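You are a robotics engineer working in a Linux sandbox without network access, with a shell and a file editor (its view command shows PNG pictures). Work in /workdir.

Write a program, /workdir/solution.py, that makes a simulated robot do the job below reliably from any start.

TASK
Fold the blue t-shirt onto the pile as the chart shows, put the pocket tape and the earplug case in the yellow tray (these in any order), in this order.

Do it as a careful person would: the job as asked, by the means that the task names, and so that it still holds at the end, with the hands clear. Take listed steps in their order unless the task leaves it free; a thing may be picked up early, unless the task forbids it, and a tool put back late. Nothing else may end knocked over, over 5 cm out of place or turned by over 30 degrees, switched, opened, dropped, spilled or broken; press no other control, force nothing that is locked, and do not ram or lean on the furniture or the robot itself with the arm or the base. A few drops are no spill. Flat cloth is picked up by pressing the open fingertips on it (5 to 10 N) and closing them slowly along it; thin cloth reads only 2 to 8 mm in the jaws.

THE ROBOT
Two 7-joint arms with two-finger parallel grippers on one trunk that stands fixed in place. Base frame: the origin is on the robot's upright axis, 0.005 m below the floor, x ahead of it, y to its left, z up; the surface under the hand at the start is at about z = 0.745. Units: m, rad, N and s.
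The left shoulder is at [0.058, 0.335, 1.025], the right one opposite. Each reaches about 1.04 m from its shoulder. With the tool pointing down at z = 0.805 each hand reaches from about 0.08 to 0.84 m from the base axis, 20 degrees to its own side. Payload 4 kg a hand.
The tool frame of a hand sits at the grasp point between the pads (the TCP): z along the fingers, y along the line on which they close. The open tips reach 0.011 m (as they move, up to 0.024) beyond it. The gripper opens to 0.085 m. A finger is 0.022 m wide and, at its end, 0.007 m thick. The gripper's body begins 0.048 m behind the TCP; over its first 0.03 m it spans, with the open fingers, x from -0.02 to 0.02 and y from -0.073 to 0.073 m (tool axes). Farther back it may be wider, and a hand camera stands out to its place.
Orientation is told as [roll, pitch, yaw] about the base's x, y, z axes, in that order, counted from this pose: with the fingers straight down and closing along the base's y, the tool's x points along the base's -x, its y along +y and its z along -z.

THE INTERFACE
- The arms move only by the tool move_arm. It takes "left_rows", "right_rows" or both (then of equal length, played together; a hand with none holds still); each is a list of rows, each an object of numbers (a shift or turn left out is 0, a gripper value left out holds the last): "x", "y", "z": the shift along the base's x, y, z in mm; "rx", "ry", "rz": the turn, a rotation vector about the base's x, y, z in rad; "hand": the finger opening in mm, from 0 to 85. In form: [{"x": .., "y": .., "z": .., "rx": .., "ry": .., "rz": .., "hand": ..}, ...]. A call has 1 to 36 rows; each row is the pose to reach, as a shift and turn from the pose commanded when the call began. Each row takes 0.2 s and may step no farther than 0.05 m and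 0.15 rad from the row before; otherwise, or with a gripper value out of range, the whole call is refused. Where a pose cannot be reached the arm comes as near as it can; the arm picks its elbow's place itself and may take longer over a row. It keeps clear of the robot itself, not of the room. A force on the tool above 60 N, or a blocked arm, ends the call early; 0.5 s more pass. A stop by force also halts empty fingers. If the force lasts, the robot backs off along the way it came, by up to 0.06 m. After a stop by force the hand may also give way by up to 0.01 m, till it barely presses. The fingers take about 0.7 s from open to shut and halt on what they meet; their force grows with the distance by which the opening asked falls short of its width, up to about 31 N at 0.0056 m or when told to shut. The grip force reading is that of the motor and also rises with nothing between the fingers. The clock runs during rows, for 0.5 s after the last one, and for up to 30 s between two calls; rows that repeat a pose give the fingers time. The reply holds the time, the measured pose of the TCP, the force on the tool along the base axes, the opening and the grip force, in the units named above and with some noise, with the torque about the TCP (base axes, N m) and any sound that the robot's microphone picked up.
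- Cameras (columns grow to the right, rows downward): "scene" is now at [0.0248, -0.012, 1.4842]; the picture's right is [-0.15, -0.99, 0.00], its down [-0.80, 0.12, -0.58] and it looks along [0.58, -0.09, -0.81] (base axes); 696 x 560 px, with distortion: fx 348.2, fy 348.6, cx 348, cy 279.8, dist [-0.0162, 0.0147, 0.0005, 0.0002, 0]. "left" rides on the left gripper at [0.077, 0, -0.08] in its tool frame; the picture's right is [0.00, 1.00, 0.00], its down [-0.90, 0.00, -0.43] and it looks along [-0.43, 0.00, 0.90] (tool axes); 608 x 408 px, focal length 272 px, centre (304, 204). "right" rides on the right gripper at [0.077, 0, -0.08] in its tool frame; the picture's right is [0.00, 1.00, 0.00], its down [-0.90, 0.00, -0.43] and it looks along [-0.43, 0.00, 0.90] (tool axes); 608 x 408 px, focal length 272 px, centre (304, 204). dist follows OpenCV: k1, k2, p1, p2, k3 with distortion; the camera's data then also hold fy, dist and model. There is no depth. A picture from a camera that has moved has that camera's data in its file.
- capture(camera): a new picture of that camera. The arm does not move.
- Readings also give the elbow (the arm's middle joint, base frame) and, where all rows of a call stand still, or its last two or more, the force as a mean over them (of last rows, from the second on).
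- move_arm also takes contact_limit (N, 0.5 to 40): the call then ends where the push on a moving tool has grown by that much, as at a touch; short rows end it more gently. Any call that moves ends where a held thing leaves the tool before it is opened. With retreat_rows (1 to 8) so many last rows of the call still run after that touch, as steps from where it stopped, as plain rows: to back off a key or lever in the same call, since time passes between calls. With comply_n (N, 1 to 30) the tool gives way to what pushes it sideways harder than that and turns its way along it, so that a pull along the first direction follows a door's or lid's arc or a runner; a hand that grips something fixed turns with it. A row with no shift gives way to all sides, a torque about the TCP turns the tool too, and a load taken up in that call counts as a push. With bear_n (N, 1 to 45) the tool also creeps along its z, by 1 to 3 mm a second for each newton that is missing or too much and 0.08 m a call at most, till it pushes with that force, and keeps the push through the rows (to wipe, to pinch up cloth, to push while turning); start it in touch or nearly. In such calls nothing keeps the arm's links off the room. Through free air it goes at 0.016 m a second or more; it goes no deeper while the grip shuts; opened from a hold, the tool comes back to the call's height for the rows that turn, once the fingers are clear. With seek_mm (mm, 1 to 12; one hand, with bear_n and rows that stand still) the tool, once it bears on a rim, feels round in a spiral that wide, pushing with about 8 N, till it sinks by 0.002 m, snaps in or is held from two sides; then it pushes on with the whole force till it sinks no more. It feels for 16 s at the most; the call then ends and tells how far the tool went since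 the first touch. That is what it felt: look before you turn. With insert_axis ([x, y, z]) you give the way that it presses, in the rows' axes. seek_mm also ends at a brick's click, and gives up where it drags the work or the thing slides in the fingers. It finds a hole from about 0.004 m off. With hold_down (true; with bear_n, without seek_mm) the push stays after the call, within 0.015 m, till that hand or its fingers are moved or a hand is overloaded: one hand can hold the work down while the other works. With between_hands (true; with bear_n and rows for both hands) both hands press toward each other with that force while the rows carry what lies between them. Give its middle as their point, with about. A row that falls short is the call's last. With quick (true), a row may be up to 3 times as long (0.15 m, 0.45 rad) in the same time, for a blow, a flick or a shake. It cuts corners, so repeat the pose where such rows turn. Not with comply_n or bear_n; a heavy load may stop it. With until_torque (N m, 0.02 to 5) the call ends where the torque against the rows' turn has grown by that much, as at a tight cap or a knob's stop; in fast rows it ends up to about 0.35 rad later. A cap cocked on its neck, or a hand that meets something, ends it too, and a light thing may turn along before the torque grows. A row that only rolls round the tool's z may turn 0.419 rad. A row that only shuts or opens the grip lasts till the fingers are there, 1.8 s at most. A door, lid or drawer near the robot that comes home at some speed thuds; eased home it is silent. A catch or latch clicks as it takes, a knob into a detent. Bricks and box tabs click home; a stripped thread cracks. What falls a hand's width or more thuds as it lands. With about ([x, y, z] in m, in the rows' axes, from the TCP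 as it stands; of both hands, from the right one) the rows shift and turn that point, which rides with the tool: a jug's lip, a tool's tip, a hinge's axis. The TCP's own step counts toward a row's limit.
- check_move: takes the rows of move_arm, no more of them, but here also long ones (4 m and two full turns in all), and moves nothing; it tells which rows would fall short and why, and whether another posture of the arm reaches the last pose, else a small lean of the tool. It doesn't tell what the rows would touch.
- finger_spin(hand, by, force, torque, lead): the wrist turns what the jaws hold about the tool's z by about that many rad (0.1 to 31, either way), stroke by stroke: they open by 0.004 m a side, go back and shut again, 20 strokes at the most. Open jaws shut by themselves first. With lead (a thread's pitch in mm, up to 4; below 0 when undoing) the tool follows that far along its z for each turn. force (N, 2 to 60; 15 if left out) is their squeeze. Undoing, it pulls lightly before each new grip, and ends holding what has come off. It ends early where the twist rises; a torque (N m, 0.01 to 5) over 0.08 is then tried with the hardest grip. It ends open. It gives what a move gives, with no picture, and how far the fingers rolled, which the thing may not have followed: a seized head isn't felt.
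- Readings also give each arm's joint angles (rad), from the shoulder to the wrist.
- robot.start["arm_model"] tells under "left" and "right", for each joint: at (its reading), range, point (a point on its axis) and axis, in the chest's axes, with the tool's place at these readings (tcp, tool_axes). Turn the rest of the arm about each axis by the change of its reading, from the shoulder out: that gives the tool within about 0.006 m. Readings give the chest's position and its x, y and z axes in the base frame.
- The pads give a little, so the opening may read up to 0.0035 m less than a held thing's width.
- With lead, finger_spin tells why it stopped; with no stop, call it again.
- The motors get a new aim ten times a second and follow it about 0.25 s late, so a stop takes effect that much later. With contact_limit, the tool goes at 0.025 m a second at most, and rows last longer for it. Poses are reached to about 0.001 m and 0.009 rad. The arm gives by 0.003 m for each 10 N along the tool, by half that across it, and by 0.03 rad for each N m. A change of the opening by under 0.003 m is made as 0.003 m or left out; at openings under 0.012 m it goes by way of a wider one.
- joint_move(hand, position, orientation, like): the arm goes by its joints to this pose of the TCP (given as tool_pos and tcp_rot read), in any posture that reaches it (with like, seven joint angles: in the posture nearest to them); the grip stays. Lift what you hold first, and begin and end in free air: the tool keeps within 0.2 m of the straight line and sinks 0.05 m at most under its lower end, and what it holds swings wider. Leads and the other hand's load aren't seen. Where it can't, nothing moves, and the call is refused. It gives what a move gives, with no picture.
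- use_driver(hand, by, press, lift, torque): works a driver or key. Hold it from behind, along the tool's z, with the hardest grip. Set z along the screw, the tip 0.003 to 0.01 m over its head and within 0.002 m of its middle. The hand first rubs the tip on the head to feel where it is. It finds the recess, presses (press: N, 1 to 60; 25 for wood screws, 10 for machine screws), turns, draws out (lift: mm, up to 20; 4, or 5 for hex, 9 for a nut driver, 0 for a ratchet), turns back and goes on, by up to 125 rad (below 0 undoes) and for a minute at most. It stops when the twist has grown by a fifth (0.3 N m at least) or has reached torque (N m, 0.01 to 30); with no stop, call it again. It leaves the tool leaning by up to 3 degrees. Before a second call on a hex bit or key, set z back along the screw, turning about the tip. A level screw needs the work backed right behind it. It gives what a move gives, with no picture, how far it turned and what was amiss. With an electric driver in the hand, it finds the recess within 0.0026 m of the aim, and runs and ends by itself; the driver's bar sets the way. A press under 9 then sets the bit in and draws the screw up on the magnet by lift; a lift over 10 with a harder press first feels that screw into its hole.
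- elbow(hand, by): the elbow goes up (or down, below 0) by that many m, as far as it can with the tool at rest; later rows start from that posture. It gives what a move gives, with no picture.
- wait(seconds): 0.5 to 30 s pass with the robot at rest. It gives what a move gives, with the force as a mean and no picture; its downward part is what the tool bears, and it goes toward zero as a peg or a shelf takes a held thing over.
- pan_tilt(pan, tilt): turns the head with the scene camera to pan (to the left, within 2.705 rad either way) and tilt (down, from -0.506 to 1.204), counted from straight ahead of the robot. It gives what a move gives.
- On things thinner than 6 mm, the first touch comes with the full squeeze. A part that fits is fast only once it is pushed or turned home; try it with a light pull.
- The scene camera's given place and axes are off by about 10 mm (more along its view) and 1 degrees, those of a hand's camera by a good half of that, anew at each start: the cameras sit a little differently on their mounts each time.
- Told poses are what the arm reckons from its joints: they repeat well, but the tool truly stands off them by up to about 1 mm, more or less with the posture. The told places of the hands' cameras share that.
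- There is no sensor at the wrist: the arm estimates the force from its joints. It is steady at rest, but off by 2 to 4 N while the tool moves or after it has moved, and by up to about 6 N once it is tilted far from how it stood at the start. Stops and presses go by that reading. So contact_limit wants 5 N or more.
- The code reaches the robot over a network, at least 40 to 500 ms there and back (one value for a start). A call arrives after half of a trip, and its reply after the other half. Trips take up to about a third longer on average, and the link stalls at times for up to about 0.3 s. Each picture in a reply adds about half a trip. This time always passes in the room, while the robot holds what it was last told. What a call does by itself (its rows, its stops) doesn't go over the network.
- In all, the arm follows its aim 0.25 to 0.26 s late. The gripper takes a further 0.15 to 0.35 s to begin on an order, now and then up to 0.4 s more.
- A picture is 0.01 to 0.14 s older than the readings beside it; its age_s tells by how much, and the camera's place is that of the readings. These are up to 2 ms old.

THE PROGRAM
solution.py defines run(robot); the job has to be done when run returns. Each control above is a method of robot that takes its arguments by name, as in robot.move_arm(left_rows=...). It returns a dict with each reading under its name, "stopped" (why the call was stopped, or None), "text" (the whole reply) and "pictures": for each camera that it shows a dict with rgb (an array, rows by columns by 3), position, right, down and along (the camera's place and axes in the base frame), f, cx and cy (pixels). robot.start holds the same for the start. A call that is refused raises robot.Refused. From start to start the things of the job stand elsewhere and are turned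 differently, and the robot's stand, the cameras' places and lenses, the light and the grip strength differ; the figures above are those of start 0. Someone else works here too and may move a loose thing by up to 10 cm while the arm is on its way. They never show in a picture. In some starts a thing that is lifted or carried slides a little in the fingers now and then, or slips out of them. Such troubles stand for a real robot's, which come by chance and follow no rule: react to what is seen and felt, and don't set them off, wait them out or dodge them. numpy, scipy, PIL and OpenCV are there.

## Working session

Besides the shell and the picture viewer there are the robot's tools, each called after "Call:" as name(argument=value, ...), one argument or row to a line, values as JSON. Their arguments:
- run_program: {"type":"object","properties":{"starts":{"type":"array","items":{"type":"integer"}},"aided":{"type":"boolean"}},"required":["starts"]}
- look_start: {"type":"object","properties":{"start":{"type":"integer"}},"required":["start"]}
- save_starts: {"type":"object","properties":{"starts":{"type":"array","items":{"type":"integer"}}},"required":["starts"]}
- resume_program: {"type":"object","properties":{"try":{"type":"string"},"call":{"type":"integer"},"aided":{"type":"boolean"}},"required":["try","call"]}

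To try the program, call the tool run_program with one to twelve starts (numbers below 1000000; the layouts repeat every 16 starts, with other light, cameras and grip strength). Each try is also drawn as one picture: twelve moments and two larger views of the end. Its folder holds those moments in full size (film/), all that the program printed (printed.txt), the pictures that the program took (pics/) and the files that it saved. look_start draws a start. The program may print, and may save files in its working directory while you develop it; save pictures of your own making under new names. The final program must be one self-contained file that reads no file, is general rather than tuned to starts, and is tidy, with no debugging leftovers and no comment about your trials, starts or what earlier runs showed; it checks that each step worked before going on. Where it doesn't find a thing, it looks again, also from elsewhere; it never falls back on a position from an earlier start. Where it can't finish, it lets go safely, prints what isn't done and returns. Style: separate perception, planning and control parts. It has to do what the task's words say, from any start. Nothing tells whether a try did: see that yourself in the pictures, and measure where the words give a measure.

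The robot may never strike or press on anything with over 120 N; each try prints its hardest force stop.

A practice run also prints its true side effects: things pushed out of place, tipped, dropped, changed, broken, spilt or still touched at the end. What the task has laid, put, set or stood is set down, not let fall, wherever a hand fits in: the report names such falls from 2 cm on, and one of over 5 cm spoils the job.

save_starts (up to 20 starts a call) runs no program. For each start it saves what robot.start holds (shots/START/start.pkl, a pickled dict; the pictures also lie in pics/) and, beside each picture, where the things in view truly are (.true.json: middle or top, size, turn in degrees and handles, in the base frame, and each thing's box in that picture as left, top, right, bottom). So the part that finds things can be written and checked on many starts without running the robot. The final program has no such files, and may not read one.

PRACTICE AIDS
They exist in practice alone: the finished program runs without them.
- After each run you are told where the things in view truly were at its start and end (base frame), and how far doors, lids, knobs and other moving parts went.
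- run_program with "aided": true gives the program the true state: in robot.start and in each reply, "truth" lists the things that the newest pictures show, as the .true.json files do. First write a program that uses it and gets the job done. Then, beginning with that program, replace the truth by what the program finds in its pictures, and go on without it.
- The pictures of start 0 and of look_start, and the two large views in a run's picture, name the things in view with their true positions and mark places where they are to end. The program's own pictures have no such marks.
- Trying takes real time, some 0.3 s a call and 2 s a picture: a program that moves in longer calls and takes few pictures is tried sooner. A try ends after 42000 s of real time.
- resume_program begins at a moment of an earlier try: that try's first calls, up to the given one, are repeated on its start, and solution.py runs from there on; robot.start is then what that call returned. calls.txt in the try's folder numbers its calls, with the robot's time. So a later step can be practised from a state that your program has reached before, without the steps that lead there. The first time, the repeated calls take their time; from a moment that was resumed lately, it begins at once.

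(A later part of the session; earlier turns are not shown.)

Call:
run_program(
  starts=[48,50,51,52,53,54,56,57,59,60,62,63],
  aided=true,
)

```text
start 48: the program ran to its end; ended at 292 s after 165 calls; force stops 0; side effects: ww tray was pushed out of place; picture: runs/024_start48/film.png
truly, at the start (base frame, m): blue t-shirt middle [0.732, -0.196, 0.747], its own corners (two of the hem, then the upper outer ends) [[0.981, -0.563, 0.747], [0.484, -0.563, 0.747], [0.37, -0.014, 0.747], [1.094, -0.013, 0.746]], the middle of its top edge [0.732, 0.118, 0.747], 100% lying open; pocket tape middle [0.387, 0.184, 0.758], turned -173.0 degrees; yellow tray top [0.537, 0.229, 0.749], turned -90.0 degrees; earplug case middle [0.394, 0.355, 0.755], turned 70.0 degrees; yellow tray middle [0.537, 0.229, 0.76], turned -90.0 degrees
truly, at the end (base frame, m): blue t-shirt middle [0.559, -0.047, 0.749], its own corners (two of the hem, then the upper outer ends) [[0.758, -0.412, 0.747], [0.49, -0.408, 0.759], [0.592, 0.14, 0.751], [0.868, 0.135, 0.746]], the middle of its top edge [0.507, 0.266, 0.747], 79% lying open; pocket tape middle [0.694, 0.348, 0.758], turned -90.0 degrees; yellow tray top [0.842, 0.363, 0.749], turned -90.0 degrees; earplug case middle [0.694, 0.408, 0.755], turned 90.0 degrees
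FAILED in fold_far_side Unfinished('the far side could not be folded')
real 886

start 50: the program ran to its end; ended at 385 s after 199 calls; force stops 0; side effects: ww tray was pushed out of place; ww pile was pushed out of place; picture: runs/024_start50/film.png
truly, at the start (base frame, m): blue t-shirt middle [0.692, -0.173, 0.75], its own corners (two of the hem, then the upper outer ends) [[0.978, -0.513, 0.749], [0.483, -0.565, 0.749], [0.313, -0.03, 0.749], [1.033, 0.045, 0.749]], the middle of its top edge [0.659, 0.138, 0.749], 100% lying open; pocket tape middle [0.325, 0.132, 0.761], turned -55.0 degrees; yellow tray top [0.454, 0.229, 0.752], turned -84.0 degrees; earplug case middle [0.308, 0.324, 0.758], turned -105.0 degrees; yellow tray middle [0.454, 0.229, 0.763], turned -84.0 degrees
truly, at the end (base frame, m): blue t-shirt middle [0.524, -0.333, 0.803], its own corners (two of the hem, then the upper outer ends) [[0.635, -0.265, 0.796], [0.613, -0.362, 0.795], [0.557, -0.266, 0.803], [0.528, -0.379, 0.796]], the middle of its top edge [0.695, -0.307, 0.789], 26% lying open; pocket tape middle [0.629, 0.367, 0.761], turned -85.0 degrees; yellow tray top [0.774, 0.397, 0.752], turned -84.0 degrees; earplug case middle [0.622, 0.427, 0.758], turned -84.0 degrees; folded t-shirt middle [0.525, -0.334, 0.777], turned -79.0 degrees; folded t-shirt middle [0.542, -0.334, 0.757], turned -82.0 degrees
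FAILED in turn_onto_pile Unfinished('the shirt does not lie square on the pile')
real 3225

start 51: the program ran to its end; ended at 362 s after 191 calls; force stops 0; side effects: ww pile was pushed out of place; ww tray was pushed out of place; picture: runs/024_start51/film.png
truly, at the start (base frame, m): blue t-shirt middle [0.739, -0.257, 0.748], its own corners (two of the hem, then the upper outer ends) [[0.997, -0.617, 0.747], [0.5, -0.63, 0.747], [0.372, -0.084, 0.747], [1.096, -0.065, 0.747]], the middle of its top edge [0.731, 0.056, 0.747], 100% lying open; pocket tape middle [0.382, 0.165, 0.759], turned -97.0 degrees; yellow tray top [0.533, 0.163, 0.75], turned -89.0 degrees; earplug case middle [0.39, 0.321, 0.756], turned 120.0 degrees; yellow tray middle [0.533, 0.163, 0.761], turned -89.0 degrees
truly, at the end (base frame, m): blue t-shirt middle [0.533, -0.333, 0.799], its own corners (two of the hem, then the upper outer ends) [[0.66, -0.267, 0.793], [0.634, -0.431, 0.799], [0.54, -0.281, 0.796], [0.539, -0.384, 0.794]], the middle of its top edge [0.724, -0.339, 0.778], 27% lying open; pocket tape middle [0.676, 0.284, 0.759], turned -89.0 degrees; yellow tray top [0.823, 0.3, 0.75], turned -89.0 degrees; earplug case middle [0.675, 0.343, 0.756], turned 92.0 degrees; folded t-shirt middle [0.532, -0.339, 0.775], turned -84.0 degrees; folded t-shirt middle [0.549, -0.34, 0.755], turned -86.0 degrees
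FAILED in turn_onto_pile Unfinished('the shirt does not lie square on the pile')
real 3955

start 52: the program ran to its end; ended at 353 s after 193 calls; force stops 0; side effects: ww tray was pushed out of place; ww pile was pushed out of place; picture: runs/024_start52/film.png
truly, at the start (base frame, m): blue t-shirt middle [0.759, -0.153, 0.741], its own corners (two of the hem, then the upper outer ends) [[1.018, -0.513, 0.741], [0.521, -0.527, 0.741], [0.392, 0.019, 0.741], [1.116, 0.04, 0.741]], the middle of its top edge [0.75, 0.16, 0.741], 100% lying open; pocket tape middle [0.455, 0.119, 0.752], turned -89.0 degrees; yellow tray top [0.552, 0.266, 0.743], turned -88.0 degrees; earplug case middle [0.497, 0.417, 0.749], turned -22.0 degrees; yellow tray middle [0.552, 0.266, 0.754], turned -88.0 degrees
truly, at the end (base frame, m): blue t-shirt middle [0.553, -0.31, 0.794], its own corners (two of the hem, then the upper outer ends) [[0.68, -0.287, 0.786], [0.639, -0.418, 0.79], [0.572, -0.255, 0.793], [0.559, -0.384, 0.788]], the middle of its top edge [0.717, -0.329, 0.78], 25% lying open; pocket tape middle [0.683, 0.39, 0.752], turned 93.0 degrees; yellow tray top [0.831, 0.409, 0.743], turned -88.0 degrees; earplug case middle [0.681, 0.448, 0.749], turned 92.0 degrees; folded t-shirt middle [0.546, -0.315, 0.769], turned -90.0 degrees; folded t-shirt middle [0.564, -0.325, 0.748], turned -93.0 degrees
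real 3536

start 53: the program ran to its end; ended at 476 s after 197 calls; force stops 0; side effects: ww pile was pushed out of place; ww tray was pushed out of place; picture: runs/024_start53/film.png
truly, at the start (base frame, m): blue t-shirt middle [0.683, -0.281, 0.741], its own corners (two of the hem, then the upper outer ends) [[0.932, -0.647, 0.74], [0.435, -0.649, 0.74], [0.32, -0.1, 0.74], [1.044, -0.097, 0.74]], the middle of its top edge [0.682, 0.032, 0.74], 100% lying open; pocket tape middle [0.359, 0.125, 0.752], turned -89.0 degrees; yellow tray top [0.486, 0.143, 0.743], turned -90.0 degrees; earplug case middle [0.395, 0.287, 0.749], turned -93.0 degrees; yellow tray middle [0.486, 0.143, 0.754], turned -90.0 degrees
truly, at the end (base frame, m): blue t-shirt middle [0.53, -0.332, 0.79], its own corners (two of the hem, then the upper outer ends) [[0.667, -0.261, 0.788], [0.617, -0.405, 0.792], [0.54, -0.263, 0.8], [0.547, -0.384, 0.783]], the middle of its top edge [0.712, -0.314, 0.753], 28% lying open; pocket tape middle [0.69, 0.262, 0.752], turned -89.0 degrees; yellow tray top [0.838, 0.276, 0.743], turned -90.0 degrees; earplug case middle [0.691, 0.321, 0.749], turned -89.0 degrees; folded t-shirt middle [0.521, -0.329, 0.768], turned -81.0 degrees; folded t-shirt middle [0.537, -0.325, 0.748], turned -84.0 degrees
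real 4412

start 54: the program ran to its end; ended at 405 s after 196 calls; force stops 0; side effects: ww tray was pushed out of place; ww pile was pushed out of place; picture: runs/024_start54/film.png
truly, at the start (base frame, m): blue t-shirt middle [0.732, -0.153, 0.744], its own corners (two of the hem, then the upper outer ends) [[0.989, -0.514, 0.744], [0.492, -0.526, 0.744], [0.366, 0.021, 0.744], [1.09, 0.038, 0.744]], the middle of its top edge [0.725, 0.16, 0.744], 100% lying open; pocket tape middle [0.396, 0.403, 0.755], turned 95.0 degrees; yellow tray top [0.527, 0.267, 0.746], turned -89.0 degrees; earplug case middle [0.382, 0.235, 0.752], turned -47.0 degrees; yellow tray middle [0.527, 0.267, 0.757], turned -89.0 degrees
truly, at the end (base frame, m): blue t-shirt middle [0.526, -0.334, 0.796], its own corners (two of the hem, then the upper outer ends) [[0.65, -0.294, 0.794], [0.62, -0.447, 0.795], [0.54, -0.276, 0.795], [0.553, -0.396, 0.802]], the middle of its top edge [0.693, -0.335, 0.783], 25% lying open; pocket tape middle [0.674, 0.449, 0.755], turned 91.0 degrees; yellow tray top [0.824, 0.406, 0.746], turned -88.0 degrees; earplug case middle [0.676, 0.386, 0.752], turned 91.0 degrees; folded t-shirt middle [0.523, -0.332, 0.772], turned -89.0 degrees; folded t-shirt middle [0.541, -0.341, 0.751], turned -91.0 degrees
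real 3658

start 56: the program ran to its end; ended at 396 s after 188 calls; force stops 0; side effects: ww tray was pushed out of place; ww pile was pushed out of place; picture: runs/024_start56/film.png
truly, at the start (base frame, m): blue t-shirt middle [0.668, -0.274, 0.743], its own corners (two of the hem, then the upper outer ends) [[0.882, -0.663, 0.743], [0.387, -0.618, 0.743], [0.324, -0.06, 0.742], [1.045, -0.126, 0.742]], the middle of its top edge [0.696, 0.037, 0.743], 100% lying open; pocket tape middle [0.405, 0.045, 0.754], turned -56.0 degrees; yellow tray top [0.512, 0.166, 0.745], turned -95.0 degrees; earplug case middle [0.422, 0.3, 0.751], turned -6.0 degrees; yellow tray middle [0.512, 0.166, 0.756], turned -95.0 degrees
truly, at the end (base frame, m): blue t-shirt middle [0.506, -0.343, 0.795], its own corners (two of the hem, then the upper outer ends) [[0.644, -0.306, 0.788], [0.592, -0.465, 0.793], [0.533, -0.293, 0.811], [0.499, -0.393, 0.794]], the middle of its top edge [0.686, -0.359, 0.782], 26% lying open; pocket tape middle [0.742, 0.334, 0.754], turned 86.0 degrees; yellow tray top [0.887, 0.276, 0.745], turned -96.0 degrees; earplug case middle [0.736, 0.275, 0.751], turned 85.0 degrees; folded t-shirt middle [0.51, -0.339, 0.77], turned -90.0 degrees; folded t-shirt middle [0.526, -0.342, 0.75], turned -93.0 degrees
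FAILED in turn_onto_pile Unfinished('the shirt does not lie square on the pile')
real 3615

start 57: the program ran to its end; ended at 442 s after 189 calls; force stops 0; side effects: ww pile was pushed out of place; ww tray was pushed out of place; picture: runs/024_start57/film.png
truly, at the start (base frame, m): blue t-shirt middle [0.7, -0.165, 0.733], its own corners (two of the hem, then the upper outer ends) [[0.971, -0.517, 0.732], [0.474, -0.547, 0.732], [0.328, -0.005, 0.732], [1.051, 0.039, 0.732]], the middle of its top edge [0.682, 0.147, 0.732], 100% lying open; pocket tape middle [0.357, 0.099, 0.743], turned -52.0 degrees; yellow tray top [0.48, 0.247, 0.734], turned -87.0 degrees; earplug case middle [0.383, 0.372, 0.74], turned -9.0 degrees; yellow tray middle [0.48, 0.247, 0.745], turned -87.0 degrees
truly, at the end (base frame, m): blue t-shirt middle [0.519, -0.324, 0.785], its own corners (two of the hem, then the upper outer ends) [[0.647, -0.298, 0.777], [0.607, -0.408, 0.781], [0.552, -0.263, 0.783], [0.522, -0.39, 0.78]], the middle of its top edge [0.682, -0.336, 0.771], 25% lying open; pocket tape middle [0.654, 0.383, 0.743], turned 93.0 degrees; yellow tray top [0.803, 0.401, 0.734], turned -86.0 degrees; earplug case middle [0.652, 0.438, 0.74], turned 93.0 degrees; folded t-shirt middle [0.525, -0.329, 0.76], turned -91.0 degrees; folded t-shirt middle [0.542, -0.343, 0.74], turned -93.0 degrees
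FAILED in turn_onto_pile Unfinished('the shirt does not lie square on the pile')
real 4029

start 59: the program ran to its end; ended at 467 s after 205 calls; force stops 0; side effects: ww pile was pushed out of place; ww tray was pushed out of place; picture: runs/024_start59/film.png
truly, at the start (base frame, m): blue t-shirt middle [0.726, -0.307, 0.745], its own corners (two of the hem, then the upper outer ends) [[0.956, -0.686, 0.744], [0.459, -0.662, 0.744], [0.373, -0.107, 0.744], [1.097, -0.143, 0.744]], the middle of its top edge [0.742, 0.006, 0.744], 100% lying open; pocket tape middle [0.385, 0.092, 0.756], turned -77.0 degrees; yellow tray top [0.552, 0.127, 0.747], turned -93.0 degrees; earplug case middle [0.43, 0.203, 0.753], turned 146.0 degrees; yellow tray middle [0.552, 0.127, 0.758], turned -93.0 degrees
truly, at the end (base frame, m): blue t-shirt middle [0.519, -0.33, 0.796], its own corners (two of the hem, then the upper outer ends) [[0.66, -0.301, 0.788], [0.567, -0.475, 0.804], [0.574, -0.277, 0.797], [0.53, -0.407, 0.796]], the middle of its top edge [0.687, -0.37, 0.784], 27% lying open; pocket tape middle [0.719, 0.234, 0.756], turned -93.0 degrees; yellow tray top [0.869, 0.241, 0.747], turned -93.0 degrees; earplug case middle [0.722, 0.294, 0.753], turned 87.0 degrees; folded t-shirt middle [0.526, -0.336, 0.772], turned -102.0 degrees; folded t-shirt middle [0.54, -0.348, 0.752], turned -105.0 degrees
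FAILED in turn_onto_pile Unfinished('the shirt does not lie square on the pile')
real 4822

start 60: the program ran to its end; ended at 330 s after 186 calls; force stops 0; side effects: ww tray was pushed out of place; ww pile was pushed out of place; picture: runs/024_start60/film.png
truly, at the start (base frame, m): blue t-shirt middle [0.762, -0.294, 0.751], its own corners (two of the hem, then the upper outer ends) [[0.992, -0.673, 0.751], [0.495, -0.649, 0.751], [0.41, -0.094, 0.75], [1.133, -0.13, 0.75]], the middle of its top edge [0.778, 0.019, 0.751], 100% lying open; pocket tape middle [0.456, 0.038, 0.762], turned -86.0 degrees; yellow tray top [0.589, 0.14, 0.753], turned -93.0 degrees; earplug case middle [0.491, 0.26, 0.759], turned -162.0 degrees; yellow tray middle [0.589, 0.14, 0.764], turned -93.0 degrees
truly, at the end (base frame, m): blue t-shirt middle [0.556, -0.336, 0.803], its own corners (two of the hem, then the upper outer ends) [[0.672, -0.303, 0.798], [0.667, -0.369, 0.797], [0.583, -0.271, 0.807], [0.567, -0.418, 0.797]], the middle of its top edge [0.721, -0.331, 0.79], 25% lying open; pocket tape middle [0.727, 0.256, 0.762], turned -90.0 degrees; yellow tray top [0.878, 0.263, 0.753], turned -93.0 degrees; earplug case middle [0.731, 0.316, 0.759], turned -93.0 degrees; folded t-shirt middle [0.552, -0.344, 0.778], turned -86.0 degrees; folded t-shirt middle [0.569, -0.344, 0.758], turned -88.0 degrees
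FAILED in turn_onto_pile Unfinished('the shirt does not lie square on the pile')
real 3334

start 62: the program ran to its end; ended at 357 s after 188 calls; force stops 0; side effects: ww pile was pushed out of place; ww tray was pushed out of place; picture: runs/024_start62/film.png
truly, at the start (base frame, m): blue t-shirt middle [0.776, -0.238, 0.752], its own corners (two of the hem, then the upper outer ends) [[1.011, -0.614, 0.751], [0.513, -0.596, 0.751], [0.421, -0.042, 0.751], [1.144, -0.069, 0.751]], the middle of its top edge [0.787, 0.075, 0.751], 100% lying open; pocket tape middle [0.438, 0.088, 0.762], turned -77.0 degrees; yellow tray top [0.596, 0.194, 0.753], turned -92.0 degrees; earplug case middle [0.429, 0.166, 0.759], turned -120.0 degrees; yellow tray middle [0.596, 0.194, 0.764], turned -92.0 degrees
truly, at the end (base frame, m): blue t-shirt middle [0.556, -0.314, 0.804], its own corners (two of the hem, then the upper outer ends) [[0.682, -0.289, 0.796], [0.653, -0.38, 0.799], [0.592, -0.261, 0.828], [0.558, -0.386, 0.798]], the middle of its top edge [0.723, -0.32, 0.79], 25% lying open; pocket tape middle [0.734, 0.367, 0.762], turned 89.0 degrees; yellow tray top [0.883, 0.316, 0.753], turned -92.0 degrees; earplug case middle [0.732, 0.309, 0.759], turned 88.0 degrees; folded t-shirt middle [0.555, -0.321, 0.779], turned -90.0 degrees; folded t-shirt middle [0.573, -0.328, 0.759], turned -93.0 degrees
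FAILED in turn_onto_pile Unfinished('the shirt does not lie square on the pile')
real 3501

start 63: the program ran to its end; ended at 400 s after 191 calls; force stops 0; side effects: ww pile was pushed out of place; ww tray was pushed out of place; picture: runs/024_start63/film.png
truly, at the start (base frame, m): blue t-shirt middle [0.719, -0.238, 0.734], its own corners (two of the hem, then the upper outer ends) [[0.982, -0.596, 0.734], [0.485, -0.615, 0.734], [0.351, -0.07, 0.733], [1.074, -0.042, 0.733]], the middle of its top edge [0.707, 0.075, 0.733], 100% lying open; pocket tape middle [0.35, 0.121, 0.745], turned -78.0 degrees; yellow tray top [0.508, 0.179, 0.736], turned -88.0 degrees; earplug case middle [0.445, 0.286, 0.742], turned 16.0 degrees; yellow tray middle [0.508, 0.179, 0.747], turned -88.0 degrees
truly, at the end (base frame, m): blue t-shirt middle [0.54, -0.364, 0.786], its own corners (two of the hem, then the upper outer ends) [[0.643, -0.261, 0.777], [0.649, -0.44, 0.788], [0.546, -0.302, 0.786], [0.583, -0.429, 0.781]], the middle of its top edge [0.698, -0.315, 0.773], 25% lying open; pocket tape middle [0.669, 0.302, 0.745], turned -88.0 degrees; yellow tray top [0.815, 0.324, 0.736], turned -88.0 degrees; earplug case middle [0.667, 0.363, 0.742], turned 92.0 degrees; folded t-shirt middle [0.539, -0.36, 0.761], turned -69.0 degrees; folded t-shirt middle [0.554, -0.364, 0.741], turned -72.0 degrees
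FAILED in turn_onto_pile Unfinished('the shirt does not lie square on the pile')
real 4143
```

```bash
cd /workdir && ls && ls runs | tail -15 && wc -l src/* && cat dev/stack.py && cat dev/lib.py && cat dev/h_x.py
```

```text
dev
old
pics
runs
shots
solution.py
src
start0
023_start60
023_start61
023_start62
024_start48
024_start50
024_start51
024_start52
024_start53
024_start54
024_start56
024_start57
024_start59
024_start60
024_start62
024_start63
   64 src/a_head.py
  340 src/b_perception.py
  382 src/c_planning.py
  186 src/d_control.py
  136 src/e_scene.py
  354 src/f_job.py
 1462 total
"""stack.py RUNPREFIX...: the shirt on the pile with the bare pile's outline (red), true corners (yellow), height map"""
exec(open('/workdir/dev/lib.py').read())
import ast
def sq(p,r=0.002): return np.array(p[:2])+np.array([[r,r],[r,-r],[-r,-r],[-r,r]])
ims=[]
for d in sorted(sum((glob.glob(f'/workdir/runs/{a}*') for a in sys.argv[1:]),[])):
    run=d.split('/')[-1]
    if not glob.glob(d+'/state7_*'): continue
    j=state(run,7); s=j.scene; pile=state(run,6).scene.pile
    log=open(d+'/log.txt').read().split('=== STEP 6')[1].split('=== STEP 7')[0]
    L=[(pile.outline,(255,0,0))]
    m=re.search(r'true blue t-shirt (.*)',log)
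    if m:
        t=ast.literal_eval(m[1]); L+=[(sq(p),(255,255,0)) for p in t['corners']+[t['neck']]]+[(sq(p),(0,255,0)) for p in t['own_corners']]
        loc=lambda p:np.round((np.array(p)[...,:2]-pile.middle())@np.column_stack([pile.up,pile.right])*1e3).astype(int).tolist()
        print(run,'pile %.3f %.3f stack %.3f %.3f'%(pile.length,pile.width,s.pile.length,s.pile.width),'corners',loc(t['corners']),'hem',loc(t['own_corners'][:2]),'neck',loc(t['neck']),'top',round((t['top_z']-s.pile_top)*1e3),'true pile',[loc(ast.literal_eval(x)['centre']) for x in re.findall(r'true folded t-shirtTrue (.*)',log)])
    f=sorted(glob.glob(d+f'/v*_s6_right.jpg'))[-1]; v=view(run,int(f.split('/v')[-1][:3]),j); v.rgb=np.clip((v.rgb-15)*1.8,0,255)
    sc=scans(run,j)
    ims+=[topview(v,s.pile_top+0.012,pile.middle(),0.22,0.0012,L)]+[x[1] for x in sc[:1]]
save([cv2.resize(i,(260,260),interpolation=cv2.INTER_AREA) for i in ims] if len(ims)>12 else ims,6 if len(ims)>12 else 4)
import sys,glob,types,pickle,json,os,re
from PIL import Image
_m=types.ModuleType('sol'); sys.modules['sol']=_m
exec(''.join(open(f).read() for f in sorted(glob.glob('/workdir/src/*.py'))),_m.__dict__)
exec('class Job: pass',_m.__dict__)
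globals().update({k:v for k,v in _m.__dict__.items() if not k.startswith('__')})
np.set_printoptions(precision=3,suppress=True,linewidth=170)
def state(run,i=None):
    fs=sorted(glob.glob(f'/workdir/runs/{run}/state{i or "*"}_*.pkl'),key=lambda f:int(re.search(r'state(\d+)',f)[1]))
    return pickle.load(open(fs[-1],'rb'))
def view(run,n,job):
    f=glob.glob(f'/workdir/runs/{run}/v{n:03d}_*.jpg')[0]; p=pickle.load(open(f'/workdir/runs/{run}/v{n:03d}.pkl','rb'))
    p['rgb']=np.array(Image.open(f)); return View(p,job.arms.mount.get(f[:-4].split('_')[-1]))
def topview(v,z,mid,r,cell=0.001,lines=()):
    s=np.arange(r,-r,-cell); g=at_height(np.stack(np.meshgrid(s,s,indexing='ij'),-1)+mid,z)
    im=v.colours(g)[0].astype(np.uint8).copy()
    for pts,col in lines: cv2.polylines(im,[np.round(((mid+r-pts)/cell)[:,::-1]).astype(np.int32)],True,col,1)
    return im
def save(ims,cols,f='/tmp/a.png'):
    while len(ims)%cols: ims.append(ims[0]*0)
    Image.fromarray(np.vstack([np.hstack(ims[i:i+cols]) for i in range(0,len(ims),cols)])).save(f)
def sweep(views,mid,z0,r=0.22,cell=0.0012,lo=-0.01,hi=0.065,dz=0.0015,win=15):
    s=np.arange(r,-r,-cell); xy=np.stack(np.meshgrid(s,s,indexing='ij'),-1)+mid
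    zs=np.arange(lo,hi,dz); costs=[]
    for z in zs:
        g=at_height(xy,z0+z); L=[];W=[]
        for v in views:
            c,seen=v.colours(g); l=np.log(c.sum(-1)+20); L.append(np.clip(l-cv2.GaussianBlur(l,(0,0),4),-0.06,0.06)); W.append(seen.astype(np.float32))
        L=np.array(L);W=np.array(W); n=W.sum(0); m=(L*W).sum(0)/np.maximum(n,1)
        costs.append(cv2.GaussianBlur((((L-m)**2)*W).sum(0)+1e-5,(0,0),win/2.5)/cv2.GaussianBlur((L*L*W).sum(0)*np.maximum(n-1,0)/np.maximum(n,1)+1e-5,(0,0),win/2.5))
    H=zs[np.argmin(costs,0)]
    rgb=views[0].colours(np.dstack([xy,z0+H]))[0]
    return H,rgb,np.min(costs,0)
def heat(H,rgb,txt=''):
    im=cv2.applyColorMap(np.clip(H/0.05*255,0,255).astype(np.uint8),cv2.COLORMAP_TURBO)[...,::-1].copy()
    blue=is_blue(*np.moveaxis(rgb,-1,0)); im[~blue]=0
    inner=ndimage.binary_erosion(ndimage.binary_fill_holes(blue),iterations=6)
    cv2.putText(im,txt+' med %.0f p99 %.0f'%(np.median(H[inner])*1e3,np.percentile(H[inner],99)*1e3),(3,15),0,0.5,(255,255,255))
    return im
def scans(run,job):
    out=[]
    for m in re.finditer(r'SCAN (\d+) \[\s*(\S+)\s+(\S+?)\s*\] (\S+)',open(f'/workdir/runs/{run}/log.txt').read()):
        vs=[view(run,int(f.split('/v')[-1][:3]),job) for f in sorted(glob.glob(f'/workdir/runs/{run}/v*_h{m[1]}_*.jpg'))]
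        mid=vec(float(m[2]),float(m[3])); H,rgb,c=sweep(vs,mid,float(m[4])); out.append((topview(vs[0],float(m[4])+0.02,mid,0.22,0.0012),heat(H,rgb,run[4:]+' '+m[1])))
    return out
def variant(job,spy,k):
    global HEM_SETBACK,STROKE,collar_stroke,landing_corrections
    HEM_SETBACK=(0.036,0.046)[k%2]; STROKE=(0.009,0.013)[k//2%2]; spy.say('VARIANT',HEM_SETBACK,STROKE)
    cs,lc=collar_stroke,landing_corrections
    def collar_stroke(r,pile,top):
        tag=spy.tag; spy.tag='f6pre'; job.arms.travel({'right':viewing_pose(at_height(pile.middle()+vec(0.04,0.02),top+0.34),lean=0.4)}); job.arms.view('right'); spy.tag=tag
        t=spy.truth['blue t-shirt']; loc=lambda p:np.round((np.array(p)[...,:2]-pile.middle())@np.column_stack([pile.up,pile.right])*1e3).astype(int).tolist()
        spy.say('PRE',loc(t['corners']),loc(t['neck']),round((t['top_z']-top)*1e3))
        return cs(r,pile,top)
    def landing_corrections(p,w,n):
        spy.say('AIM',{h:((w[h]-p[h])@np.column_stack([-n,left_of(n)])*1e3).round().tolist() for h in p}); return lc(p,w,n)
```

```bash
cd /workdir && cat src/a_head.py src/c_planning.py
```

```text
"""Folds a t-shirt onto its pile, then puts the pocket tape and the earplug case in the tray.

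Both hands meet only over the front left of the table. So the tray and the small things
are set aside, the shirt is folded there and the pile is drawn next to it; the pile and
the tray go back to their places before the tray is filled.
"""
from dataclasses import dataclass, replace
from itertools import chain

import cv2
import numpy as np
from scipy import ndimage
from scipy.optimize import least_squares
from scipy.spatial.transform import Rotation

HANDS = ("left", "right")
UP = np.array([0.0, 0.0, 1.0])
NOMINAL_GROUND = 0.745


class Unfinished(Exception):
    """A step did not work and cannot be made good."""


def vec(*values):
    return np.array(values, float)


def unit(v):
    return np.asarray(v, float) / np.linalg.norm(v)


def toward(angle):
    """The level unit vector at this bearing."""
    return vec(np.cos(angle), np.sin(angle))


def bearing(v):
    return float(np.arctan2(v[1], v[0]))


def left_of(v):
    return vec(-v[1], v[0])


def wrap(angle, period=2 * np.pi):
    return (angle + period / 2) % period - period / 2


def at_height(xy, z):
    """Level points, one or many, with a height added."""
    xy = np.asarray(xy, float)[..., :2]
    return np.concatenate([xy, np.full(xy.shape[:-1] + (1,), z)], axis=-1)


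def turn(rotvec):
    return Rotation.from_rotvec(rotvec).as_matrix()


def turn_between(first, second):
    """The rotation vector that takes one orientation to another."""
    return Rotation.from_matrix(second @ first.T).as_rotvec()


# ======================================================================================
# Planning: grips, paths and free places, from geometry alone
# ======================================================================================

OPEN = 0.085
TIP_BEYOND_TCP = 0.024
FINGER_WIDTH, FINGER_THICKNESS = 0.022, 0.007
PLY = 0.004
LEAST_GRIP = {1: 0.0007, 2: 0.0017, 4: 0.0067}  # width of the shut jaws, by the plies in them
EDGE_GAP = 0.008
MOST_LEAN = 1.0


def tip_shortening(opening):
    """The fingers swing, so open tips reach less far than shut ones."""
    return float(np.interp(opening, [0.0, 0.02, 0.04, 0.06, 0.075, OPEN], [0.0, 0.0006, 0.0025, 0.006, 0.0097, 0.013]))


@dataclass(frozen=True)
class Pose:
    """A hand by the point between its shut fingertips and the bearing of its camera side.

    The fingers close across the heading. They point down, swung toward the heading by
    `lean` and to the left of it by `tilt`."""
    tip: np.ndarray
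    heading: float
    opening: float = OPEN
    lean: float = 0.0
    tilt: float = 0.0

    def axes(self):
        swing = Rotation.from_euler("ZXY", [self.heading, self.tilt, -self.lean])
        return swing.as_matrix() @ np.diag([1.0, -1.0, -1.0])

    def moved(self, by=(0.0, 0.0), up=0.0, **changes):
        return replace(self, tip=self.tip + at_height(by, up), **changes)

    def blend(self, other, share):
        def mix(name):
            return getattr(self, name) + (getattr(other, name) - getattr(self, name)) * share
        return Pose(mix("tip"), mix("heading"), other.opening, mix("lean"), mix("tilt"))


class Reach:
    """What one arm can reach: its wrist stays between two spheres about the shoulder."""

    def __init__(self, model, chest):
        joints = np.array(model["point"]) + chest
        self.shoulder = at_height(joints[0], joints[1][2])
        self.upper_arm, self.forearm = np.linalg.norm(joints[[3, 5]] - joints[[1, 3]], axis=1)
        self.hand_length = np.linalg.norm(model["tcp"] + chest - joints[5]) + TIP_BEYOND_TCP
        self.longest = self.upper_arm + self.forearm - 0.018
        self.shortest = np.linalg.norm(vec(self.upper_arm, 0) + self.forearm * toward(model["range"][3][1])) + 0.022

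    def bearing_of(self, point):
        return bearing(point[:2] - self.shoulder[:2])

    def span(self, tip, axes):
        """From the shoulder to the wrist."""
        return tip - axes[:, 2] * self.hand_length - self.shoulder

    def holds(self, tip, axes):
        return self.shortest <= np.linalg.norm(self.span(tip, axes)) <= self.longest

    def leaning(self, pose):
        """The pose with the least lean that is within reach, or None."""
        poses = (replace(pose, lean=lean) for lean in sorted(np.arange(-0.3, MOST_LEAN, 0.02), key=abs))
        return next((p for p in poses if self.holds(p.tip, p.axes())), None)

    def tool_frame(self, pose):
        """TCP and axes of a pose; the fingers swing in or out as far as the reach demands."""
        axes = pose.axes()
        hinge = unit(np.cross(axes[:, 2], pose.tip - self.shoulder))
        nudge = turn(hinge * 0.004 * np.sign(np.linalg.norm(self.span(pose.tip, axes)) - self.shortest))
        for _ in range(300):
            if self.holds(pose.tip, axes):
                break
            axes = nudge @ axes
        return pose.tip - axes[:, 2] * TIP_BEYOND_TCP, axes

    def resting(self, pose, height):
        """The pose raised or lowered so that its lowest fingertip corner is at this height."""
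        x, y, z = np.abs(self.tool_frame(pose)[1][2])
        below = x * FINGER_WIDTH / 2 + y * (pose.opening / 2 + FINGER_THICKNESS) - z * tip_shortening(pose.opening)
        return replace(pose, tip=at_height(pose.tip, height + below))

    def posture(self, pose, swivel):
        """Joint angles for a pose, with the elbow swung outward from straight up by `swivel`."""
        side, axes = -np.sign(self.shoulder[1]), self.tool_frame(pose)[1]
        span = self.span(pose.tip, axes)
        cosine = (span @ span - self.upper_arm ** 2 - self.forearm ** 2) / (2 * self.upper_arm * self.forearm)
        bend = np.arccos(np.clip(cosine, -1, 1))
        hinge = turn(unit(span) * side * swivel) @ unit(np.cross(UP, span))
        upper = turn(-hinge * bearing(vec(self.upper_arm, 0) + self.forearm * toward(bend))) @ unit(span)
        shoulder = np.column_stack([np.cross(hinge, upper), hinge, upper])
        wrist = (turn(hinge * bend) @ shoulder).T @ axes @ turn(UP * np.pi)
        first, last = Rotation.from_matrix([shoulder, wrist]).as_euler("ZYZ")
        return vec(*first, bend, *last) * vec(side, 1, -side, 1, -side, 1, -side)

    def rest_pose(self):
        """Out of the way and out of the scene camera's sight."""
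        return Pose(at_height(self.shoulder[:2] + vec(0.33, 0.2 * np.sign(self.shoulder[1])), NOMINAL_GROUND + 0.3), 0.0)

    def heading_along(self, point, direction):
        """Of the two headings along a line, the one that faces away from the shoulder."""
        return self.bearing_of(point) + wrap(bearing(direction) - self.bearing_of(point), np.pi)


def viewing_pose(camera, lean):
    """The pose that puts the hand camera here; leaning, it sees all round what is below it."""
    pose = Pose(np.zeros(3), 0.0, lean=lean)
    return replace(pose, tip=camera + pose.axes() @ (UP * TIP_BEYOND_TCP - CAMERA_IN_TOOL))


@dataclass(frozen=True)
class Edge:
    """An edge of the shirt that both hands take. Directions are told along and across the shirt."""
    name: str
    outward: tuple
    corners: dict
    plies: int
    depth: float
    lean_cost: float
    crossed_arms: bool = False


NEAR_SIDE = Edge("near side", (0, -1), {"left": (0.27, -1), "right": (-1, -1)}, plies=1, depth=0.026, lean_cost=3)
FAR_SIDE = Edge("far side", (0, 1), {"left": (0.27, 1), "right": (-1, 1)}, plies=1, depth=0.028, lean_cost=3)
HEM = Edge("hem", (-1, 0), {"left": (-1, -1), "right": (-1, 1)}, plies=2, depth=0.03, lean_cost=12, crossed_arms=True)
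SHOULDERS = Edge("shoulders", (1, 0), {"left": (0.7, 1), "right": (0.7, -1)}, plies=4, depth=0.078, lean_cost=12)


@dataclass(frozen=True)
class Fold:
    """How an edge is carried over: the roundness of its arch, the station on it at which the
    shirt is drawn along, and the plies that lie under each hand at the end."""
    edge: Edge
    roundness: float
    drawn_at: int
    landing_plies: dict


NEAR_FOLD = Fold(NEAR_SIDE, roundness=1.45, drawn_at=2, landing_plies={"left": 2, "right": 2})
FAR_FOLD = Fold(FAR_SIDE, roundness=1.45, drawn_at=2, landing_plies={"left": 3, "right": 2})
HEM_FOLD = Fold(HEM, roundness=1.25, drawn_at=0, landing_plies={"left": 4, "right": 4})
SAG = 0.011  # what the near fold loses because its edge hangs slack while it is drawn
HEM_SETBACK = 0.04  # behind the shoulders: the hem creeps forward when the shirt is turned over


@dataclass(frozen=True)
class Bite:
    """A grip on the cloth's edge next to a corner.

    One finger stands on the cloth at `anchor`; the other comes from beyond the edge, from
    the side `outward`, and turns a strip of width `depth` up between the pads."""
    corner: np.ndarray
    corner_points: np.ndarray
    outward: np.ndarray
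    depth: float
    plies: int
    anchor: np.ndarray = None

    def fitted(self, outline, within=0.07):
        """This bite placed on an outline, or None if the corner is not there."""
        corner, sideways = corner_near(outline, self.corner, self.corner_points, within), left_of(self.outward)
        if corner is None:
            return None
        near = outline[np.linalg.norm(outline - corner, axis=1) < within]
        out, side = (near - corner) @ self.outward, (near - corner) @ sideways
        stretch = FINGER_WIDTH + 0.007 * self.plies
        span = np.clip(side[out > -self.depth], -stretch, stretch)
        middle = (span.min() + span.max()) / 2
        edge = out[np.abs(side - middle) < 0.012].max()
        return replace(self, corner=corner, anchor=corner + sideways * middle + self.outward * (edge - self.depth))

    def tilt(self, heading, opening):
        """The tilt at which the outer finger touches the table while the inner one stands on the cloth."""
        slope = (0.002 + 0.002 * self.plies) / (max(opening, 0.02) + FINGER_THICKNESS)
        return np.sign(left_of(toward(heading)) @ -self.outward) * slope

    def open_pose(self, reach, ground):
        """The open hand just over the edge; None if that is out of reach."""
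        opening = min(OPEN, self.depth + EDGE_GAP)
        middle = self.anchor + self.outward * opening / 2
        heading = reach.heading_along(middle, left_of(self.outward))
        pose = reach.leaning(Pose(at_height(middle, ground + self.plies * PLY), heading, opening,
                                  tilt=self.tilt(heading, opening)))
        if pose is None:
            return None
        to_heel = toward(heading) * np.clip(0.025 * pose.lean, -0.009, 0.009)
        return reach.resting(pose.moved(to_heel), ground + 0.002)

    def closing_path(self, start):
        """Shuts the hand slowly; the inner finger stays where it stands and the outer one on the table."""
        gaps = [*np.arange(start.opening, 0.012, -0.006)[1:], 0.0, 0.0]
        return [start.moved(-self.outward * (start.opening - max(gap, self.plies * PLY)) / 2, opening=gap,
                            tilt=self.tilt(start.heading, gap)) for gap in gaps]

    def fills(self, width):
        """Whether shut jaws of this width hold all the plies."""
        return width > LEAST_GRIP[self.plies]


def choose_bite(reach, shirt, edge, hand, ground):
    """A bite as square to the edge as the reach allows: turned round the corner, the hand can lean."""
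    corner_points = unit(shirt.point(*edge.corners[hand]))
    corner, options = farthest(shirt.outline, corner_points), []
    for swing in np.radians(np.arange(-55, 56, 5)):
        outward = toward(bearing(shirt.point(*edge.outward)) + swing)
        if outward @ corner_points > 0.55:
            bite = Bite(corner, corner_points, outward, edge.depth, edge.plies).fitted(shirt.outline)
            pose = bite and bite.open_pose(reach, ground)
            if pose:
                options.append((swing ** 2 + edge.lean_cost * pose.lean ** 2, bite))
    if not options:
        raise Unfinished(f"a corner of the {edge.name} is out of reach")
    return min(options, key=lambda option: option[0])[1]


def crease_of(shirt, edge, remaining):
    """Where, counted toward an edge, the crease lies that leaves so much of the shirt."""
    return remaining - shirt.edge(-edge.outward[0], -edge.outward[1])


def hands_needed(shirt, edge, remaining):
    """The hands whose corners of an edge still lie beyond its crease."""
    crease = crease_of(shirt, edge, remaining)
    corners = {hand: farthest(shirt.outline, shirt.point(*edge.corners[hand])) for hand in HANDS}
    hands = [hand for hand in HANDS if corners[hand] @ shirt.point(*edge.outward) > crease + 0.04]
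    same_corner = np.linalg.norm(corners["left"] - corners["right"]) < 0.15
    return hands[-1:] if same_corner else hands


def mirrored(vector, normal):
    return vector - 2 * (vector @ normal) * normal


def arch(angle, roundness):
    """A point on an arch of unit size, between a gable (roundness 1) and a half circle (2)."""
    c, s = np.cos(angle), abs(np.sin(angle))
    return vec(c, s) / (abs(c) ** roundness + s ** roundness) ** (1 / roundness)


def fold_path(reach, start, normal, crease, height, roundness):
    """Carries a gripped edge over the crease; the hand turns and leans as the edge does on its way."""
    half = (crease - start.tip[:2] @ normal) * normal
    edge = toward(start.heading)
    path = [start.moved(up=0.022)]
    for share in np.linspace(0, 1, 17)[1:]:
        back, high = arch(np.pi * share, roundness)
        rise = high * (np.linalg.norm(half) - 0.004) + share * (height - start.tip[2])
        turned = turn(at_height(-left_of(normal), 0) * np.pi * share) @ at_height(edge, 0)
        path.append(start.moved(half * (1 - back), rise, heading=start.heading + wrap(bearing(turned) - start.heading),
                                lean=min(MOST_LEAN, start.lean + np.arcsin(turned[2])), tilt=start.tilt * (1 - share)))
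    return path[:-1] + [reach.resting(path[-1], height)]


def landing_corrections(planned, wanted, normal):
    """Shifts that bring carried corners to where they are wanted, without stretching the edge between them."""
    errors = {hand: wanted[hand] - planned[hand] for hand in planned}
    across = np.mean(list(errors.values()), axis=0) @ left_of(normal) * left_of(normal)
    return {hand: error @ normal * normal + across for hand, error in errors.items()}


def smoothing_path(reach, start, outward, bite, height):
    """Lets go, and strokes the strip that stood between the pads flat with the inner finger."""
    opened = start.moved(outward * 0.005, opening=bite.plies * PLY + 0.012)
    low = reach.resting(replace(opened, tilt=0.0), height)
    return [replace(start, opening=opened.opening), opened, low.moved(outward * 0.008),
            low.moved(outward * (bite.depth + 0.004)), low.moved(outward * (bite.depth + 0.008), 0.012),
            low.moved(outward * (bite.depth + 0.008), 0.05)]


def turn_over_path(start, bundle, pile, pile_top):
    """Lifts the folded shirt by its open end, turns it and lays it print up on the pile.

    The crease is hung in front of the pile and drawn over its edge, so that it cannot curl under."""
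    crease, ground = bundle.bottom_middle(), start.tip[2]
    length, across = (start.tip[:2] - crease) @ np.column_stack([bundle.up, bundle.right])
    landing = pile.bottom_middle() + pile.up * ((pile.length - bundle.length) / 2 - 0.008)
    swing = wrap(bearing(-pile.up) - bearing(bundle.up))
    hanging = pile_top + length
    stations = [(crease, 0.8 * length, ground + 0.4 * length, 0.0),
                (crease, 0.5 * length, ground + 0.85 * length, 0.1),
                (crease, 0.2 * length, hanging + 0.03, 0.4),
                (landing, 0.05, hanging + 0.03, 1.0),
                (landing, 0.05, hanging - 0.03, 1.0)]
    for angle in np.linspace(np.pi / 2, 0, 9):
        laid, high = arch(angle, 1.6)
        stations.append((landing, -laid * (length - 0.035 * high), pile_top + 0.022 + high * (length - 0.055), 1.0))
    path = []
    for foot, along, height, share in stations:
        up = toward(bearing(bundle.up) + swing * share)
        path.append(replace(start, tip=at_height(foot + up * along - left_of(up) * across, height),
                            heading=start.heading + swing * share, tilt=0.0))
    return path


def collar_stroke(reach, pile, pile_top):
    """The open fingertips pass lightly from the chest out over the collar."""
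    stations = [(0.06, 0.045), (0.08, STROKE + 0.004), (0.11, STROKE), (0.18, STROKE - 0.003), (0.2, 0.03)]
    return [reach.resting(Pose(at_height(pile.middle() + pile.up * along, pile_top), bearing(pile.up)), pile_top + height)
            for along, height in stations]


STROKE = 0.012


def plan_push(reach, pile, home, ground):
    """One stretch of the pile's way home: the hand's poses, and where the pile's middle will be.

    Two fingertips push its foot on a line through its middle, so that it turns only with the hand."""
    way = home.middle() - pile.middle()
    inward, depth = max((pile.right, pile.width), (pile.up, pile.length), key=lambda side: side[0] @ way)
    slant = np.clip(wrap(bearing(way) - bearing(inward)), -0.5, 0.5)
    direction = toward(bearing(inward) + slant)
    distance = np.clip(way @ direction, 0.001, 0.19)
    swing = np.clip(wrap(bearing(home.up) - bearing(pile.up)), -0.7 * distance, 0.7 * distance)
    aside = -depth / 2 * np.tan(slant) - 0.014 * swing / distance

    def pose(share, gap):
        heading = bearing(inward) + swing * share
        spot = pile.middle() + direction * distance * share
        spot += left_of(toward(heading)) * aside - toward(heading) * (depth / 2 + gap)
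        return reach.resting(Pose(at_height(spot, ground), heading, 0.08, lean=0.22), ground + 0.003)
    return [pose(0, 0.04), pose(0, 0.008), pose(1, 0.008), pose(1, 0.04)], pile.middle() + direction * distance


def gap_between(first, second):
    """The least distance between two convex footprints; below zero if they overlap."""
    edges = np.vstack([np.roll(shape, 1, axis=0) - shape for shape in (first, second)])
    normals = np.array([left_of(unit(edge)) for edge in edges]).T
    a, b = first @ normals, second @ normals
    return max((a.min(axis=0) - b.max(axis=0)).max(), (b.min(axis=0) - a.max(axis=0)).max())


def finger_room(box, closing):
    """The footprint of the open fingers round a small thing."""
    return Box(box.middle, closing, np.ptp(box.corners() @ closing) + 0.055, 0.028).corners()


def choose_closing(box, obstacles):
    """The line to close on: across the thing's width, unless the other way is clearly freer."""
    def room(closing):
        return min([0.012] + [gap_between(finger_room(box, closing), o) for o in obstacles])
    across = left_of(box.along)
    return box.along if room(box.along) > room(across) + 0.002 else across


def tray_grip(reach, tray, route, ground):
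    """The hand astride the tray's left wall, leaning enough to reach all along the route."""
    heading = reach.heading_along(tray.middle, tray.along)
    wall = tray.middle + left_of(toward(heading)) * (TRAY.width - TRAY_WALL) / 2 - toward(heading) * 0.04
    grip = Pose(at_height(wall, ground + 0.012), heading, 0.028)
    poses = [reach.leaning(grip.moved(place - tray.middle)) for place in [tray.middle] + route]
    if not all(poses):
        raise Unfinished("the tray is out of reach")
    return reach.resting(replace(grip, lean=max(pose.lean for pose in poses)), ground + 0.01)


def sliding_route(box, target, table, obstacles):
    """The way to slide a thing, straight or with one bend, that keeps best clear of the others."""
    back = max(table.from_front(box.middle), table.from_front(target))
    routes = [[target]] + [[table.point(back, left), target] for left in np.arange(0.1, 0.3, 0.01)]

    def room(route):
        shapes = [box.corners() + place - box.middle for place in [box.middle] + route]
        return min([0.025] + [gap_between(hull(a, b), o) for a, b in zip(shapes, shapes[1:]) for o in obstacles])
    return max(routes, key=room)


def parking_place(box, closing, table, from_front, obstacles):
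    """A free spot for a small thing on a line across the table, as near its left edge as can be."""
    along = table.away if abs(box.along @ closing) > 0.7 else table.left
    spots = [replace(box, middle=table.point(from_front, left), along=along) for left in np.arange(0.04, 0.13, 0.003)]

    def room(spot):
        shape = hull(spot.corners(), finger_room(spot, table.away))
        return min([0.008] + [gap_between(shape, o) for o in obstacles])
    return max(spots, key=room)
```

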